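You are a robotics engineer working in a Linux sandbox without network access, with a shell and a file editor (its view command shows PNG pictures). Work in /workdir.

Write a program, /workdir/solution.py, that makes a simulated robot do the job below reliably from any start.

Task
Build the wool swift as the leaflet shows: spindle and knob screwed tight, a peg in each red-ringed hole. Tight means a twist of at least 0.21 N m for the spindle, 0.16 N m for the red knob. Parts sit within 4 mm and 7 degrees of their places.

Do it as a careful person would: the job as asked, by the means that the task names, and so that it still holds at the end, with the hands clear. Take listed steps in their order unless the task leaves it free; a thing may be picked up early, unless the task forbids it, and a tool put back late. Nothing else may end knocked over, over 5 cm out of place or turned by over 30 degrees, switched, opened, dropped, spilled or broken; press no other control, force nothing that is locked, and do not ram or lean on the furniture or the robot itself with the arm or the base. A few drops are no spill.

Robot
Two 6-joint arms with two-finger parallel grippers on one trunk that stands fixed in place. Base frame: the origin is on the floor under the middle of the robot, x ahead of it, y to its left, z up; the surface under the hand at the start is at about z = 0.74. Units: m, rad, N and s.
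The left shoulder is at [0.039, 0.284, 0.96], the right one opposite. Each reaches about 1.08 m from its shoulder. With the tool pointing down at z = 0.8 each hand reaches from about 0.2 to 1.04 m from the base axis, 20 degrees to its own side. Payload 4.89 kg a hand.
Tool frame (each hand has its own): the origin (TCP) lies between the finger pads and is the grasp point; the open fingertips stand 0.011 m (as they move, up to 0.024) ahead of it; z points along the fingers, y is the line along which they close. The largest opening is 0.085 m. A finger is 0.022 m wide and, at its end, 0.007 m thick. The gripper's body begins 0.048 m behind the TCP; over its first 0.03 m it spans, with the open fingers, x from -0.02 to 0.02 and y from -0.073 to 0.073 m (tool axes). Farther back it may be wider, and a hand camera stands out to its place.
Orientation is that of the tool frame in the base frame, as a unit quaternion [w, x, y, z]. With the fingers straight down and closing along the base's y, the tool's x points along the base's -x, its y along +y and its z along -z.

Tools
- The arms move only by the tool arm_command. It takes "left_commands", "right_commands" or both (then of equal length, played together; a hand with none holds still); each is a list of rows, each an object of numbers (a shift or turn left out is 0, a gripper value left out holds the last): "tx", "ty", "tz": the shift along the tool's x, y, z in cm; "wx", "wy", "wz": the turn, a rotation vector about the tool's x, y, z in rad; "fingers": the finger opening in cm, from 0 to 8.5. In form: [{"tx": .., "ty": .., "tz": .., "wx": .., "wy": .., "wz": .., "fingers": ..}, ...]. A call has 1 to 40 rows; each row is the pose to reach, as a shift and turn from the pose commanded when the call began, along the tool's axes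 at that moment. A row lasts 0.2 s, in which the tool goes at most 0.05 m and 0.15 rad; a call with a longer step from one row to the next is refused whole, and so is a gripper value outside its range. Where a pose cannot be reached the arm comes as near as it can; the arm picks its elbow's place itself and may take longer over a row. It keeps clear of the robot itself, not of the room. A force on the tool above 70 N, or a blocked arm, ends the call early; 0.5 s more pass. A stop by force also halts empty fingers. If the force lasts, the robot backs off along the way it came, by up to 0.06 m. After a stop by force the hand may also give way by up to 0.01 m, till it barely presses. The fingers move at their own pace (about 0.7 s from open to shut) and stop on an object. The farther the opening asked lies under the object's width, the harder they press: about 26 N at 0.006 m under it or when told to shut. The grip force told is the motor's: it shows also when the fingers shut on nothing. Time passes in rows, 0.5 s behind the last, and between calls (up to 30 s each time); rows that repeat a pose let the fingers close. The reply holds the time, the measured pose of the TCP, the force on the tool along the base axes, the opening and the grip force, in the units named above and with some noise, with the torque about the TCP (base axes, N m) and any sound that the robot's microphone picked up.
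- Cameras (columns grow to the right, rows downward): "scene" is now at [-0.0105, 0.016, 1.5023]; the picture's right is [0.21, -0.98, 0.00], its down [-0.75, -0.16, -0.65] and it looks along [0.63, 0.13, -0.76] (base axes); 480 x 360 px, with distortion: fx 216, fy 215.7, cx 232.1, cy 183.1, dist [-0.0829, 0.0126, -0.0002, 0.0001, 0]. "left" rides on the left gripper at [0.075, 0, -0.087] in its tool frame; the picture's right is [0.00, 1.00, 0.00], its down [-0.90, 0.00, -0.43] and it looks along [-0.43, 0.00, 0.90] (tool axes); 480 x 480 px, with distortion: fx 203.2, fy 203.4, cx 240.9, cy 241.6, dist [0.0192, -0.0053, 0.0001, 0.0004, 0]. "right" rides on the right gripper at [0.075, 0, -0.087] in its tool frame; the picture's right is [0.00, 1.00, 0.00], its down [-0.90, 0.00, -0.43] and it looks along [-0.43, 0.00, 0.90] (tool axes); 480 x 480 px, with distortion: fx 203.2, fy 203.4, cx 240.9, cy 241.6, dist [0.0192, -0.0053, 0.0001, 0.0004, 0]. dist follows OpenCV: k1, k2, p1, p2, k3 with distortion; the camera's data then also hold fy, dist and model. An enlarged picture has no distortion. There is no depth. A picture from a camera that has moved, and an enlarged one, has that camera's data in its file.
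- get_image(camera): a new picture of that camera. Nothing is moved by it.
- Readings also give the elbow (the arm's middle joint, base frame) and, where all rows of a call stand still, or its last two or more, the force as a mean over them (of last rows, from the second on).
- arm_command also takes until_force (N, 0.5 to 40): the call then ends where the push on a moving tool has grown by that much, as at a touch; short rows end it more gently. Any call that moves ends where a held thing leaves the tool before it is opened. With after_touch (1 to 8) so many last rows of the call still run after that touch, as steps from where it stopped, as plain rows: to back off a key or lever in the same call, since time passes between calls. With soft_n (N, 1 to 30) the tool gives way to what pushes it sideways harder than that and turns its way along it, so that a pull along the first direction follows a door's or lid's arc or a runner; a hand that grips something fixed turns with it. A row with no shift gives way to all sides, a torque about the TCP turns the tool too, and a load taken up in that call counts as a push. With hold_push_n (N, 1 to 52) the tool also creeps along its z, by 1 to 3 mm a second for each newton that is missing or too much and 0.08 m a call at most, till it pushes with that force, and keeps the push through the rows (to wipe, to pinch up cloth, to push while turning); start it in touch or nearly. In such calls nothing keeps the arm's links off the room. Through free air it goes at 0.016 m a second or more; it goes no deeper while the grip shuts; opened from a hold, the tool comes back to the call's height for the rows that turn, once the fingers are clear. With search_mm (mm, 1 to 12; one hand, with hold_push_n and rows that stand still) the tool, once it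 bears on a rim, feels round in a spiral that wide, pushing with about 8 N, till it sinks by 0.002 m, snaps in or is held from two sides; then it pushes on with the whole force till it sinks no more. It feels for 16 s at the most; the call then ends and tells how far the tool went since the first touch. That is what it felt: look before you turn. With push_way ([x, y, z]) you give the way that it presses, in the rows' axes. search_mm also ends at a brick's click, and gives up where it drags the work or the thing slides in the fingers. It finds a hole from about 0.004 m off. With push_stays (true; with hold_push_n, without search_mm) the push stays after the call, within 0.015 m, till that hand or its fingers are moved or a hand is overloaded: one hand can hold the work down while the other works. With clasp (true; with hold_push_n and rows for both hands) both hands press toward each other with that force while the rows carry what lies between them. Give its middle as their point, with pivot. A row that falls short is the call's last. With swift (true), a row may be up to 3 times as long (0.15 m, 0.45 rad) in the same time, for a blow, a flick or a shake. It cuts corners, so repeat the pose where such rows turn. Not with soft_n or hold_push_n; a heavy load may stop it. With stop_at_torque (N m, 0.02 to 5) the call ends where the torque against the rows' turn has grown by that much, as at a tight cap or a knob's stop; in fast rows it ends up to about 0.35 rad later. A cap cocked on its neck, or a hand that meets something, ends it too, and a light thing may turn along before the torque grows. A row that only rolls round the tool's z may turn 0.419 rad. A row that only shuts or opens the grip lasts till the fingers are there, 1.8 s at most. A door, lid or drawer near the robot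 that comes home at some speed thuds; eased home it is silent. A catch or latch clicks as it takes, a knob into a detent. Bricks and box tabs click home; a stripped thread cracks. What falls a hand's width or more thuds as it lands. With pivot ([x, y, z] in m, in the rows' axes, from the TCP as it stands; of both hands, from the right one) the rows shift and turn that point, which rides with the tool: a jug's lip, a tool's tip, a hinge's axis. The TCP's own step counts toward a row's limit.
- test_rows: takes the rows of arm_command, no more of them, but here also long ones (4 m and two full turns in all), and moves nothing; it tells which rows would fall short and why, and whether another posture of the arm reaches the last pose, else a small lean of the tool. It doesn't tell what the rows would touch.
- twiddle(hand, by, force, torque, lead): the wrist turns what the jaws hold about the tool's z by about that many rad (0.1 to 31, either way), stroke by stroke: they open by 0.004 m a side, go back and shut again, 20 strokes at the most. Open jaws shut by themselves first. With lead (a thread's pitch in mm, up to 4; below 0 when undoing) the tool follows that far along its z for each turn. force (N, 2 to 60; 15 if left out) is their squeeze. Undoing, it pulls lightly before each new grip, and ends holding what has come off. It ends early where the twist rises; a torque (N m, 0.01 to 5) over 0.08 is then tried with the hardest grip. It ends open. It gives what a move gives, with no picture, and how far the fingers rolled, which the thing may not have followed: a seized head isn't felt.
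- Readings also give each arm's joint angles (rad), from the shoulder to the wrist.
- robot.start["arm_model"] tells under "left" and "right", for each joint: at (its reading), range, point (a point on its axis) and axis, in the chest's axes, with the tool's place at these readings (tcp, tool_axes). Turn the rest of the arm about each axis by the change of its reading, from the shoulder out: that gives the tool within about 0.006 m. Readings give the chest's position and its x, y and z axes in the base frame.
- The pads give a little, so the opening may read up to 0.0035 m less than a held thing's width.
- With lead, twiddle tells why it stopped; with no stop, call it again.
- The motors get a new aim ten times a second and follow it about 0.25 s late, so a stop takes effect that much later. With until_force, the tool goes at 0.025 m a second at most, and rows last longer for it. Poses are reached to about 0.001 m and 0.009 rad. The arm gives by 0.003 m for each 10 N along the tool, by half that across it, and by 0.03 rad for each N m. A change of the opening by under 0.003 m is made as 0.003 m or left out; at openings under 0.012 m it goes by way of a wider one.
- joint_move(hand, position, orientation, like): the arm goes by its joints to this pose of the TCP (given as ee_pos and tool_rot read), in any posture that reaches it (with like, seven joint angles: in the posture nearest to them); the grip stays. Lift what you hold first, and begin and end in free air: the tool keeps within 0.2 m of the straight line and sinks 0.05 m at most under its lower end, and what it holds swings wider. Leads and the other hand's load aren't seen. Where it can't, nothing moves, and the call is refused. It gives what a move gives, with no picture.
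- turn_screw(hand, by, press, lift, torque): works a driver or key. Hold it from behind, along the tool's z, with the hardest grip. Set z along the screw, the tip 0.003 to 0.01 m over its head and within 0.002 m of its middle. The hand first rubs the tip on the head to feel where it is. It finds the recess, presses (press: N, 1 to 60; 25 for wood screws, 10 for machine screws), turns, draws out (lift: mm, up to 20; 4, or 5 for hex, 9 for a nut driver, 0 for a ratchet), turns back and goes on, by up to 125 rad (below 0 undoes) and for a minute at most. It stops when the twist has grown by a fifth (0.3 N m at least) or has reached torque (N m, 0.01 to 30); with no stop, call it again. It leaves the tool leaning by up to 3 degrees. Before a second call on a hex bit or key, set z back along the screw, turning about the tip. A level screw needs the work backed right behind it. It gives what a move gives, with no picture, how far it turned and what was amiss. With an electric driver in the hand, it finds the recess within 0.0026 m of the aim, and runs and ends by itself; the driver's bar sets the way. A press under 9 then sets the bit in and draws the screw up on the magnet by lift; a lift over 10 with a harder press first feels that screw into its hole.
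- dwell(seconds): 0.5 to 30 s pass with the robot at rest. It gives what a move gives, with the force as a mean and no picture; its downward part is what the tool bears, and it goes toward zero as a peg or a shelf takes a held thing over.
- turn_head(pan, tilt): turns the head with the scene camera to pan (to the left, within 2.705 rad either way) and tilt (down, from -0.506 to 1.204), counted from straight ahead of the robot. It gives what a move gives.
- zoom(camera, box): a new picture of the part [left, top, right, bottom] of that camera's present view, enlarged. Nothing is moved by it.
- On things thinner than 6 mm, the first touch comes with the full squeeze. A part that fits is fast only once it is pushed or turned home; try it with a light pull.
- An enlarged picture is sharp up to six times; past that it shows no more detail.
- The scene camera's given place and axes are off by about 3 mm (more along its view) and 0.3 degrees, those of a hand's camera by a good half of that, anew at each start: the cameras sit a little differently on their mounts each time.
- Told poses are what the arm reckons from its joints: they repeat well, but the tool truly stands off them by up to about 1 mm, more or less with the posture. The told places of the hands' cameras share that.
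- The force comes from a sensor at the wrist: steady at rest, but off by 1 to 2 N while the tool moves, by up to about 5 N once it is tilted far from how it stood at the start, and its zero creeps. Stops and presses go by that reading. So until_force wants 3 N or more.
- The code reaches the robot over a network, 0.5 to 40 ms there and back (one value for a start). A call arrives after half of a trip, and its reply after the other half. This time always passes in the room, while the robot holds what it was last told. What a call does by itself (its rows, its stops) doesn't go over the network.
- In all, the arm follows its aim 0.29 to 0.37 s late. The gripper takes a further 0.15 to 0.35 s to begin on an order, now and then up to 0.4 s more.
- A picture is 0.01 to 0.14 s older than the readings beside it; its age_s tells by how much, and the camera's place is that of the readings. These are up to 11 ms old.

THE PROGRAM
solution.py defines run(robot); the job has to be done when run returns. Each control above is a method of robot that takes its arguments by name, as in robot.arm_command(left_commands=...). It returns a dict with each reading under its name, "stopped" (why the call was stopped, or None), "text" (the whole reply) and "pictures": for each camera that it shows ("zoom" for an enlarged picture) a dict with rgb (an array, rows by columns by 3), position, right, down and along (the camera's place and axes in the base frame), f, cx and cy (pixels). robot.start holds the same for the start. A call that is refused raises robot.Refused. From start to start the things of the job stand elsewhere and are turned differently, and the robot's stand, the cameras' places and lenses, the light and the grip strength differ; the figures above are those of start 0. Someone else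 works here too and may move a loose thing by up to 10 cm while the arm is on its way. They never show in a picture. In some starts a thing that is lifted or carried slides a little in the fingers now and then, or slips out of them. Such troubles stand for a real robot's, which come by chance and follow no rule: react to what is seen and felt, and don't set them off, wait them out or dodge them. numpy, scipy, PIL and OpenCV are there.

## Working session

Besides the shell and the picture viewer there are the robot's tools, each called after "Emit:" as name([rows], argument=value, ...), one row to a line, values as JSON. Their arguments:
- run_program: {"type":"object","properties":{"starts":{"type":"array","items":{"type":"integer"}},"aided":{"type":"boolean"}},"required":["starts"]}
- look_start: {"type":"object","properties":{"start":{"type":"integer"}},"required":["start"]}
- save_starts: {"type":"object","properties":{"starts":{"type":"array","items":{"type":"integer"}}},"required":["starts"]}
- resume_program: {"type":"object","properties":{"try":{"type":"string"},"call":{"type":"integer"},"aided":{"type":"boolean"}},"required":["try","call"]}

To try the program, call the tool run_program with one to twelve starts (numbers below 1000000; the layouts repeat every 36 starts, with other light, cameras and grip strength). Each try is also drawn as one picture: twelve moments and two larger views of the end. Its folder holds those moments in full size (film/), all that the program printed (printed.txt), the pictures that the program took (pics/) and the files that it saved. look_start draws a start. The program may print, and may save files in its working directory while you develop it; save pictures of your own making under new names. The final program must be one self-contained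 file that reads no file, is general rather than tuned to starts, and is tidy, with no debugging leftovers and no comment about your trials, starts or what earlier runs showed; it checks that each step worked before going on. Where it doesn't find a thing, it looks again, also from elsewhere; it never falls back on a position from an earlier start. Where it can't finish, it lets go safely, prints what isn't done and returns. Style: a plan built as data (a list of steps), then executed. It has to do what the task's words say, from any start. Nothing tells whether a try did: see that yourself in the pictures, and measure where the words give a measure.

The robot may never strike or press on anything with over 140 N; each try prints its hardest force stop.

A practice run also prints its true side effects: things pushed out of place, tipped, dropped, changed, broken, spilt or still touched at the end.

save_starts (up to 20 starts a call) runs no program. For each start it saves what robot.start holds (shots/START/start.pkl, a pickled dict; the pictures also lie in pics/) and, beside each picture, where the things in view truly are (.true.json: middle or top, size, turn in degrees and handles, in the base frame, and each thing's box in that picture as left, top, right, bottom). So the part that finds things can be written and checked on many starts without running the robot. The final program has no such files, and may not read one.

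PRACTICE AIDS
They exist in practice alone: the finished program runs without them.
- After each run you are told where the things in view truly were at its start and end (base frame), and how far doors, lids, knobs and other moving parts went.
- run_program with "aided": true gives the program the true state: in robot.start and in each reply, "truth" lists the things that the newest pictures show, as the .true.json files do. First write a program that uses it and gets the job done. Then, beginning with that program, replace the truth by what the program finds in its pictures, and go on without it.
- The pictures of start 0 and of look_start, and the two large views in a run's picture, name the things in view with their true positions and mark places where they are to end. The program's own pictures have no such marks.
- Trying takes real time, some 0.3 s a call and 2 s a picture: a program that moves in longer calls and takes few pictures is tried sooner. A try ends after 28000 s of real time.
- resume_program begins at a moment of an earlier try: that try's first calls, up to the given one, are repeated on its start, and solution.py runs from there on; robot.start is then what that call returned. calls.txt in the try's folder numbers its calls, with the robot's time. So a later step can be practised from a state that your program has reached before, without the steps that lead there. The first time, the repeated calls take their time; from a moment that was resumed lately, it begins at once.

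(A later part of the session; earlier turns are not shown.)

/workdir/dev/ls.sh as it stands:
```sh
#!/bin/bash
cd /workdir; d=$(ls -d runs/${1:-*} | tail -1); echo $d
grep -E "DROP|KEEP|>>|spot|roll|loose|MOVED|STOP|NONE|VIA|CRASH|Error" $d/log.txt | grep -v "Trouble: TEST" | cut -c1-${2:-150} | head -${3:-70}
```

```bash
cd /workdir && dev/ls.sh "059_start25" 170 | grep -v twiddle
```

```text
runs/059_start25
[390 958s]   swing (roll) left (44.6)
[410 1017s]   STOP arm_command stopped in row 9 (right hand): the held thing left the tool; the commanded pose is now the measured one
[410 1017s] >> Trouble: the right arm was stopped on its way: stopped in row 9 (right hand): the held thing left the tool; the commanded pose is now the measured one. 
[422 1035s] >> Looking for the collar. 
[428 1043s]   spot collar p10-13 9s [ 0.359 -0.174  0.744] err(-0.8 -1.5 0.5) tilt180; [ 0.364 -0.167  0.753] err(3.5 5.8 9.0) tilt180; 
[445 1084s] >> Done: slide on the brass collar. (wall 697 cpu 29)
[460 1125s] DROP knob from 90 [0.476 0.006 0.843]
[472 1143s] >> Looking for the knob. 
[478 1151s]   spot knob p26-29 13s [0.475 0.006 0.752] err(-1.3 0.1 0.5); [0.471 0.005 0.752] err(-4.8 -1.0 0.5); 
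[478 1151s]   plan NONE knob [0.475 0.006 0.752]
[480 1177s]   plan NONE knob [0.475 0.005 0.752]
[482 1188s]   plan NONE knob [0.475 0.005 0.752]
[484 1199s]   plan NONE knob [0.475 0.005 0.752]
[484 1199s]   roll knob right lean38 tip (6.1 6.1 19.3) stroke (-21.2 -21.2 0.0) [0.475 0.005 0.752] err(-0.6 -0.8 0.5)
[505 1254s] >> Done: set the red knob on the spindle. (wall 864 cpu 105)
[507 1257s]   swing (roll) left (-44.5)
[520 1291s] >> Done: keep the arms off the feet's ends. (wall 897 cpu 106)
```

```bash
cd /workdir && cat src/c_vision.py src/d_search.py
```

```text
# ---------------------------------------------------------------- pictures and edge matching

MATCHED, WELL_MATCHED = 0.55, 0.78


class Picture:
    """A picture with its camera's pose, corrected once its mount is known, and the solids of the camera's hand."""

    def __init__(self, data, correction, hand):
        self.told = frame(data["position"])
        self.told[:3, :3] = np.stack([data["right"], data["down"], data["along"]], -1)
        self.pose = self.told if correction is None else self.told @ correction
        self.doubt = twists_of(np.eye(4), (0, 0, 8 if correction is None else 0))
        self.focal = float(data["f"])
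        self.centre = np.array([data["cx"], data["cy"]], float)
        self.rgb = cv2.GaussianBlur(np.asarray(data["rgb"], np.float32) / 255, (0, 0), 0.8)
        self.hand = hand

    @property
    def eye(self):
        return self.pose[:3, 3]

    def pixels(self, points):
        local = carry(inverse(self.pose), points)
        return self.focal * local[..., :2] / np.maximum(local[..., 2:], 1e-3) + self.centre

    def colours(self, pixels):
        maps = pixels.reshape(len(pixels), -1, 2).astype(np.float32)
        found = cv2.remap(self.rgb, maps, None, cv2.INTER_LINEAR, borderMode=cv2.BORDER_REPLICATE)
        return found.reshape(*pixels.shape[:-1], 3)

    def colours_at(self, points):
        return self.colours(self.pixels(points)[None])[0]

    def shows(self, points, own=(), others=()):
        """Which points lie in the picture, hidden neither by their own thing nor by anything else."""
        pixels = self.pixels(points)
        shown = ((pixels > 3) & (pixels < np.array(self.rgb.shape[1::-1]) - 4)).all(-1)
        nearer = points + 2 * MM * unit(self.eye - points)
        for solids, margin, ends in ((own, -0.25, points), (others, 0.8, nearer), (self.hand, 1.5, points)):
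            for solid in solids:
                shown[shown] &= ~solid.hides(self.eye, ends[shown], margin * MM)
        return shown


class EdgeProfiles:
    """How strongly a picture changes across each visible stroke of a model, near where it is expected."""

    def __init__(self, picture, bodies, others, reach):
        own = [solid.moved(pose) for shape, pose in bodies for solid in shape.solids]
        points, spans = [], []
        for shape, pose in bodies:
            strokes = shape.edges(carry(inverse(pose), picture.eye))
            points.append(carry(pose, strokes[:, 0]))
            spans.append(strokes[:, 1] @ pose[:3, :3].T)
        points, spans = np.vstack(points), np.vstack(spans)
        shown = picture.shows(points, own, others)
        self.picture, self.points = picture, points[shown]
        self.pixels = picture.pixels(self.points)
        along = picture.pixels(self.points + spans[shown]) - self.pixels
        self.normals = unit(along)[:, ::-1] * (1, -1)
        self.scale = picture.focal / np.linalg.norm(self.points - picture.eye, axis=-1)
        self.half = int(min(reach * self.scale.max(initial=0), 150)) + 4
        self.strength = np.zeros((len(self.points), 2 * self.half + 1), np.float32)
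        if len(self.points):
            across = np.arange(-self.half - 1, self.half + 2)[None, :, None, None] * self.normals[:, None, None]
            taps = np.linspace(-0.8, 0.8, 5)[None, None, :, None] * along[:, None, None]
            colour = picture.colours(self.pixels[:, None, None] + across + taps).mean(2)
            self.strength = np.linalg.norm(colour[:, 2:] - colour[:, :-2], axis=-1) / 2

    def shifts(self, twists, centre):
        """Pixels by which each stroke moves along its normal, for each small motion about a centre."""
        moves = twists[:, None, :3] + np.cross(twists[:, None, 3:], self.points - centre)
        moved = self.picture.pixels(self.points + moves * 0.01)
        return ((moved - self.pixels) * self.normals).sum(-1).T / 0.01

    def votes(self, shifts, slack):
        """For each column of shifts, the summed edge evidence within some slack of the shifted strokes."""
        evidence = self.strength / (self.strength + 0.03)
        width = 2 * int(round(slack * np.median(self.scale))) + 1
        evidence = cv2.blur(cv2.dilate(evidence, np.ones((1, width), np.uint8)), (width, 1))
        columns = np.clip(np.rint(shifts).astype(int) + self.half, 0, 2 * self.half)
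        return np.take_along_axis(evidence, columns, 1).sum(0)

    def nearest(self, slack):
        """The offset in pixels of the best edge near each stroke, and the trust in it."""
        strength = self.strength
        offsets = np.arange(1 - self.half, self.half)
        left, middle, right = strength[:, :-2], strength[:, 1:-1], strength[:, 2:]
        width = np.maximum(slack * self.scale, 1.2)[:, None]
        merit = (middle >= left) * (middle > right) * middle / (middle + 0.02) * np.exp(-0.5 * (offsets / width) ** 2)
        rows, best = np.arange(len(merit)), merit.argmax(1)
        left, middle, right = left[rows, best], middle[rows, best], right[rows, best]
        fraction = np.clip((right - left) / np.maximum(2 * (2 * middle - left - right), 1e-6), -0.5, 0.5)
        return offsets[best] + fraction, merit[rows, best]


def twists_of(axes, shift=(0, 0, 0), turn=(0, 0, 0)):
    """Motions along and about the axes of a pose, by these mm and degrees; those of size zero are left out."""
    rows = [np.r_[axis * size * MM, 0, 0, 0] for axis, size in zip(axes[:3, :3].T, shift) if size]
    rows += [np.r_[0, 0, 0, axis * size * DEG] for axis, size in zip(axes[:3, :3].T, turn) if size]
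    return np.array(rows).reshape(-1, 6)


def motion(twist, centre):
    return frame(centre + twist[:3], twist[3:]) @ frame(-centre)


@dataclass
class Match:
    """The motion that brings a model onto the picture's edges, and the share of strokes that found one,
    taken for the motion that they pin down worst."""
    motion: np.ndarray
    support: float
    strokes: int


def match(pictures, bodies, others, centre, wide, fine):
    """Fits rigidly joined bodies: a search over the wide motions, then least squares over all motions."""
    points = np.vstack([carry(pose, np.array(shape.strokes)[:, 0]) for shape, pose in bodies]) - centre
    travels = np.linalg.norm(wide[:, None, :3] + np.cross(wide[:, None, 3:], points), axis=-1).max(-1)
    fineness, shares = (20, (1.0, 0.22)) if len(wide) < 5 else (6, (1.0, 0.5, 0.25, 0.12))

    def profiles(moved, reach):
        placed = [(shape, moved @ pose) for shape, pose in bodies]
        found = [EdgeProfiles(picture, placed, others, reach) for picture in pictures]
        return [each for each in found if len(each.points)]

    moved = np.eye(4)
    for share in shares:
        slack = max(share * travels.max() / fineness, 0.15 * MM)
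        steps = [spread(-share, share, 2.001 * slack / travel) for travel in travels]
        grid = np.stack(np.meshgrid(*steps), -1).reshape(-1, len(wide))
        views = profiles(moved, share * travels.sum())
        if not views:
            return Match(np.eye(4), 0.0, 0)
        votes = sum(view.votes(view.shifts(wide, carry(moved, centre)) @ grid.T, slack) for view in views)
        best = grid[np.argmax(votes * (1 - 0.01 * (grid ** 2).sum(-1)))]
        moved = motion(best @ wide, carry(moved, centre)) @ moved

    twists = np.vstack([wide, fine])
    total = np.zeros(len(twists))
    for slack in (0.9, 0.6, 0.4, 0.3, 0.3):
        views = profiles(moved, (slack + 0.5) * 2 * MM)
        if not views:
            return Match(np.eye(4), 0.0, 0)
        shifts = np.vstack([view.shifts(twists, carry(moved, centre)) for view in views])
        offsets, trust = np.hstack([view.nearest(slack * MM) for view in views])
        weighted = shifts.T * trust / 1.5 ** 2
        step = np.linalg.solve(weighted @ shifts + np.eye(len(twists)), weighted @ offsets - total)
        total += step
        moved = motion(step @ twists, carry(moved, centre)) @ moved
    trust = np.hstack([view.nearest(0.5 * MM)[1] for view in views])
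    telling = np.c_[np.ones(len(trust)), shifts[:, :len(wide)] ** 2]
    return Match(moved, float(((trust > 0.25) @ telling / (telling.sum(0) + 1e-9)).min()), len(trust))


def best_of(matches):
    """The best of some matches, taken in the order of their likelihood; a good one ends the choice."""
    best = None
    for found in matches:
        if best is None or found.support > best.support + 0.08:
            best = found
        if best.support > WELL_MATCHED:
            break
    return best


def mount_correction(pictures, shape, pose, others):
    """How the camera truly sits, from pictures of one resting part taken with the hand turned differently."""
    mount_sizes, part_twists = ((2.5, 2.5, 2.5), (0.25, 0.25, 0.25)), twists_of(np.eye(4), (9, 9, 0.3), (0, 0, 3))
    lying = twists_of(np.eye(4), (10, 10, 8), (0, 0, 2))
    centre = pose[:3, 3]
    rows, offsets, trusts, correction = [], [], [], inverse(pictures[0].told) @ pictures[0].pose
    for picture in pictures:
        found = match([picture], [(shape, pose)], others, centre, lying, twists_of(np.eye(4), turn=(0.3, 0.3, 0)))
        if found.support < MATCHED:
            continue
        view = EdgeProfiles(picture, [(shape, found.motion @ pose)], others, MM)
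        offset, trust = view.nearest(0.3 * MM)
        expected = picture.pixels(carry(inverse(found.motion), view.points))
        offsets.append(offset + ((view.pixels - expected) * view.normals).sum(-1))
        trusts.append(trust)
        rows.append(np.hstack([-view.shifts(twists_of(picture.pose, *mount_sizes), picture.eye),
                               view.shifts(part_twists, centre)]))
    if len(rows) < 3:
        raise Trouble("too few good pictures to check the camera's mount")
    shifts, offsets = np.vstack(rows), np.hstack(offsets)
    weighted = shifts.T * np.hstack(trusts) / 3.0 ** 2
    step = np.linalg.solve(weighted @ shifts + np.eye(shifts.shape[1]), weighted @ offsets)
    if np.average((shifts @ step - offsets) ** 2, weights=np.hstack(trusts)) > 2.5 ** 2:
        raise Trouble("the pictures for checking the camera's mount disagree")
    return correction @ motion(step[:6] @ twists_of(np.eye(4), *mount_sizes), np.zeros(3))


# ---------------------------------------------------------------- finding things anywhere on the table

HEIGHT_PLAY = twists_of(np.eye(4), (0, 0, 0.5))


def likeness(rgb, colour):
    """How well colours agree with a colour's spans, from 0 to 1."""
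    red, green, blue = np.moveaxis(rgb + 0.02, -1, 0)
    miss = 0.0
    for value, (low, high), soft in zip((np.log(red / green), np.log(blue / green), green), colour, (0.05, 0.04, 0.12)):
        miss = miss + ((value - np.clip(value, low, high)) / soft) ** 2
    return np.exp(-miss)


def colour_share(pictures, kind, pose, others=()):
    """How well the visible spots of a thing show its colour."""
    points = carry(pose, kind.spots)
    found = [likeness(picture.colours_at(points), kind.colour)[picture.shows(points, (), others)]
             for picture in pictures]
    found = np.hstack(found)
    return float(found.mean()) if len(found) else 0.5


class TopView:
    """Pictures merged into a view from above of one level: its colours and its edges in eight directions.
    What other things hide in a picture is left out."""
    CELL = 3 * MM
    LOW, HIGH = np.array([0.15, -0.66]), np.array([1.2, 1.08])

    def __init__(self, pictures, height, others=()):
        cells = np.rint((self.HIGH - self.LOW) / self.CELL).astype(int)
        xs, ys = (low + (np.arange(2 * count) - 0.5) * self.CELL / 2 for low, count in zip(self.LOW, cells))
        fine = np.stack([*np.meshgrid(xs, ys, indexing="ij"), np.full((len(xs), len(ys)), height)], -1)
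        self.steepness = np.zeros(cells, np.float32)
        self.rgb = np.zeros((*cells, 3), np.float32)
        self.edges = np.zeros((8, *cells), np.float32)
        for picture in pictures:
            self.add(picture, fine, tuple(cells[::-1]), others)

    def add(self, picture, fine, size, others):
        sparse = fine[2::4, 2::4]
        shown, free = (picture.shows(sparse.reshape(-1, 3), (), cover).reshape(sparse.shape[:2])
                       for cover in ((), others))
        steepness = free * cv2.erode(shown.astype(np.uint8), np.ones((3, 3))) * unit(picture.eye - sparse)[..., 2]
        steepness = cv2.resize(steepness.astype(np.float32), size, interpolation=cv2.INTER_NEAREST)
        better = steepness > self.steepness
        rgb = picture.colours(picture.pixels(fine))
        down, across = (cv2.Sobel(rgb, cv2.CV_32F, *order) / 8 for order in ((0, 1), (1, 0)))
        xx, yy, xy = (down ** 2).sum(-1), (across ** 2).sum(-1), (down * across).sum(-1)
        size_of_change = np.sqrt(np.hypot(xx - yy, 2 * xy))
        direction = np.arctan2(2 * xy, xx - yy) / 2
        for index in range(8):
            agreement = np.maximum(np.cos(2 * (direction - index * np.pi / 8)), 0) ** 2
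            evidence = cv2.dilate(agreement * size_of_change / (size_of_change + 0.04), np.ones((3, 3), np.uint8))
            self.edges[index][better] = cv2.resize(evidence, size, interpolation=cv2.INTER_AREA)[better]
        self.rgb[better] = cv2.resize(rgb, size, interpolation=cv2.INTER_AREA)[better]
        self.steepness = np.maximum(self.steepness, steepness)

    def blank(self, points):
        """Gives the surroundings of these points the colour of no part."""
        taken = np.zeros(self.steepness.shape, np.uint8)
        cells = np.clip(np.rint((points[:, :2] - self.LOW) / self.CELL).astype(int), 0, np.array(taken.shape) - 1)
        taken[tuple(cells.T)] = 1
        self.rgb[cv2.dilate(taken, np.ones((5, 5), np.uint8)) > 0] = (0, 0, 1)

    def candidates(self, kind, rest):
        """The most likely poses of a thing that rests so, best first."""
        eye = carry(inverse(rest), Z * 9.0)
        strokes = kind.shape.edges(eye)
        for solid in kind.shape.solids:
            strokes = strokes[~solid.hides(eye, strokes[:, 0], -0.3 * MM)]
        heights = carry(rest, strokes[:, 0])[:, 2]
        strokes = strokes[np.abs(heights - level_of(kind, rest)) < 11 * MM]
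        strokes = strokes[np.linspace(0, len(strokes) - 1, min(len(strokes), 70)).astype(int)]
        rim = int(kind.radius / self.CELL) + 3
        layers = np.pad(np.vstack([self.edges, likeness(self.rgb, kind.colour)[None].astype(np.float32)]),
                        ((0, 0), (rim, rim), (rim, rim)))
        rows, columns = self.steepness.shape

        def mean_under(points, layer_numbers):
            total = np.zeros((rows, columns), np.float32)
            for (row, column), layer in zip(np.rint(points[:, :2] / self.CELL).astype(int) + rim, layer_numbers):
                total += layers[layer, row:row + rows, column:column + columns]
            return total / len(points)

        best, best_yaw = np.zeros((2, rows, columns), np.float32)
        for yaw in spread(0, kind.period_at(rest), 5 * MM / kind.radius)[:-1]:
            pose = spin(Z * yaw) @ rest
            spans = strokes[:, 1] @ pose[:3, :3].T
            directions = np.rint(np.arctan2(spans[:, 1], spans[:, 0]) / (np.pi / 8) + 4).astype(int) % 8
            score = (mean_under(carry(pose, strokes[:, 0]), directions)
                     * (0.15 + mean_under(carry(pose, kind.spots), itertools.repeat(8))))
            best_yaw[score > best] = yaw
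            best = np.maximum(best, score)
        for _ in range(80):
            row, column = np.unravel_index(best.argmax(), best.shape)
            yield frame((*(self.LOW + self.CELL * np.array([row, column])), 0), Z * best_yaw[row, column]) @ rest
            cv2.circle(best, (int(column), int(row)), max(4, int(0.3 * kind.radius / self.CELL)), 0.0, -1)

    def table_edges(self):
        """Where the blue top ends toward the robot, to the right and to the left."""
        red, _, blue = np.moveaxis(self.rgb + 0.02, -1, 0)
        blueness = np.log(blue / red)
        xs, ys = (low + self.CELL * np.arange(count) for low, count in zip(self.LOW, red.shape))
        seen = (self.steepness > 0) & (ys > -0.3) & (ys < 0.7)
        rows = np.flatnonzero((seen.sum(1) > 100) & (xs < 0.6))
        by_row = np.array([np.median(blueness[row, seen[row]]) for row in rows])
        strong = [i for i in range(3, len(rows) - 5)
                  if np.median(by_row[i:i + 5]) - np.median(by_row[max(i - 5, 0):i]) > 0.07]
        front = rows[strong[0] + np.argmax(np.diff(by_row)[strong[0] - 1:strong[0] + 5]) if strong else 3]
        by_column = np.sort(np.where(self.steepness > 0, blueness, -1)[front:], 0)[-40]
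        on_top = ys[by_column > np.median(by_column) - 0.12]
        return xs[front], on_top[0], on_top[-1]


def level_of(kind, rest):
    """The height at which a resting thing shows its outline best."""
    return float(carry(rest, kind.spots)[:, 2].mean())


def lengthwise(pose):
    """The bearing of a resting thing's long axis."""
    return bearing(pose[:3, 0] if is_upright(pose) else pose[:3, 2])


def flat_twists(kind, pose, reach, turn=None):
    """The motions left to a thing that rests on a top: along it and, unless it is an upright ring, about its normal."""
    turn = turn or min(reach * MM / kind.radius, kind.period_at(pose) / 2, 23 * DEG) / DEG
    return twists_of(spin(Z * lengthwise(pose)), (reach, reach, 0), (0, 0, turn))


def loose_twists(kind, pose, reach):
    """All motions of a thing that may lie askew, each moving its outline by up to so many mm."""
    points = np.array(kind.shape.strokes)[:, 0]
    turns = [reach * MM / np.linalg.norm(np.cross(points, axis), axis=-1).max() / DEG for axis in (X, Y, Z)]
    return twists_of(pose, (reach, reach, reach), np.minimum(turns, 25) * (1, 1, not kind.is_round))


def shows_notch(pictures, pose, others):
    """Whether a foot has a notch on top; None if that is hidden."""
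    views = [EdgeProfiles(picture, [(notch_shape(), pose)], others, 2 * MM) for picture in pictures]
    edges = np.hstack([view.strength.max(1) for view in views])
    return np.median(edges) > 0.028 if len(edges) > 3 else None


def shows_bore(picture, pose):
    """Whether the knob has a dark bore in its upper face."""
    face = carry(pose, Z * np.sign(pose[2, 2]) * 12 * MM)
    middle, ring = (np.median(picture.colours_at(face + radius * MM * level_directions(45))[:, 0])
                    for radius in (1.5, 8))
    return middle < 0.6 * ring


def side_agrees(pictures, kind, pose, others=()):
    """The two feet look the same but for the notch on top, and the knob's two ends but for the bore."""
    if kind is KNOB and is_upright(pose):
        return shows_bore(pictures[0], pose) == (pose[2, 2] < 0)
    if kind in (FOOT_BELOW, FOOT_ABOVE):
        return shows_notch(pictures, pose, others) in (None, kind is FOOT_BELOW)
    return True


def looks_right(picture, part, found, others):
    """Whether a match shows the part and not something like it. Glare may hide the colour of one that fits well."""
    look = ([picture], part.kind, found.motion @ part.pose, others)
    return side_agrees(*look) and (found.support > WELL_MATCHED or colour_share(*look) > 0.3)


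def refit(pictures, kind, pose, reach, others=()):
    """The merit and the pose of a resting thing, fitted within so many mm of a guess.
    A round thing is fitted to its best picture alone; it may be partly hidden, and glare may hide its colour."""
    shown = {picture: picture.shows(carry(pose, kind.spots), (), others).mean() for picture in pictures}
    near = [picture for picture in pictures if shown[picture]]
    if not near:
        return 0.0, pose
    if kind.is_round:
        near = [max(near, key=lambda picture: 5 * shown[picture] + unit(picture.eye - pose[:3, 3])[2])]
    found = match(near, [(kind.shape, pose)], others, pose[:3, 3], flat_twists(kind, pose, reach), HEIGHT_PLAY)
    fitted = found.motion @ pose
    colour = colour_share(near, kind, fitted, others)
    merit = found.support * (np.sqrt(colour * shown[near[0]]) if kind.is_round else colour)
    return merit * side_agrees(near, kind, fitted, others), raised(fitted, pose[2, 3] - fitted[2, 3])
```

```bash
cd /workdir && cat src/*.py > solution.py && python3 dev/lint.py | grep -v "unused local"; cp solution.py dev/solution_v4.py; grep -n -i -E "pickle|open\(|truth|debug|TODO" solution.py
```

```text
unknown attributes ['Refused', 'start', 'x']
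long lines 0 of 2197
```

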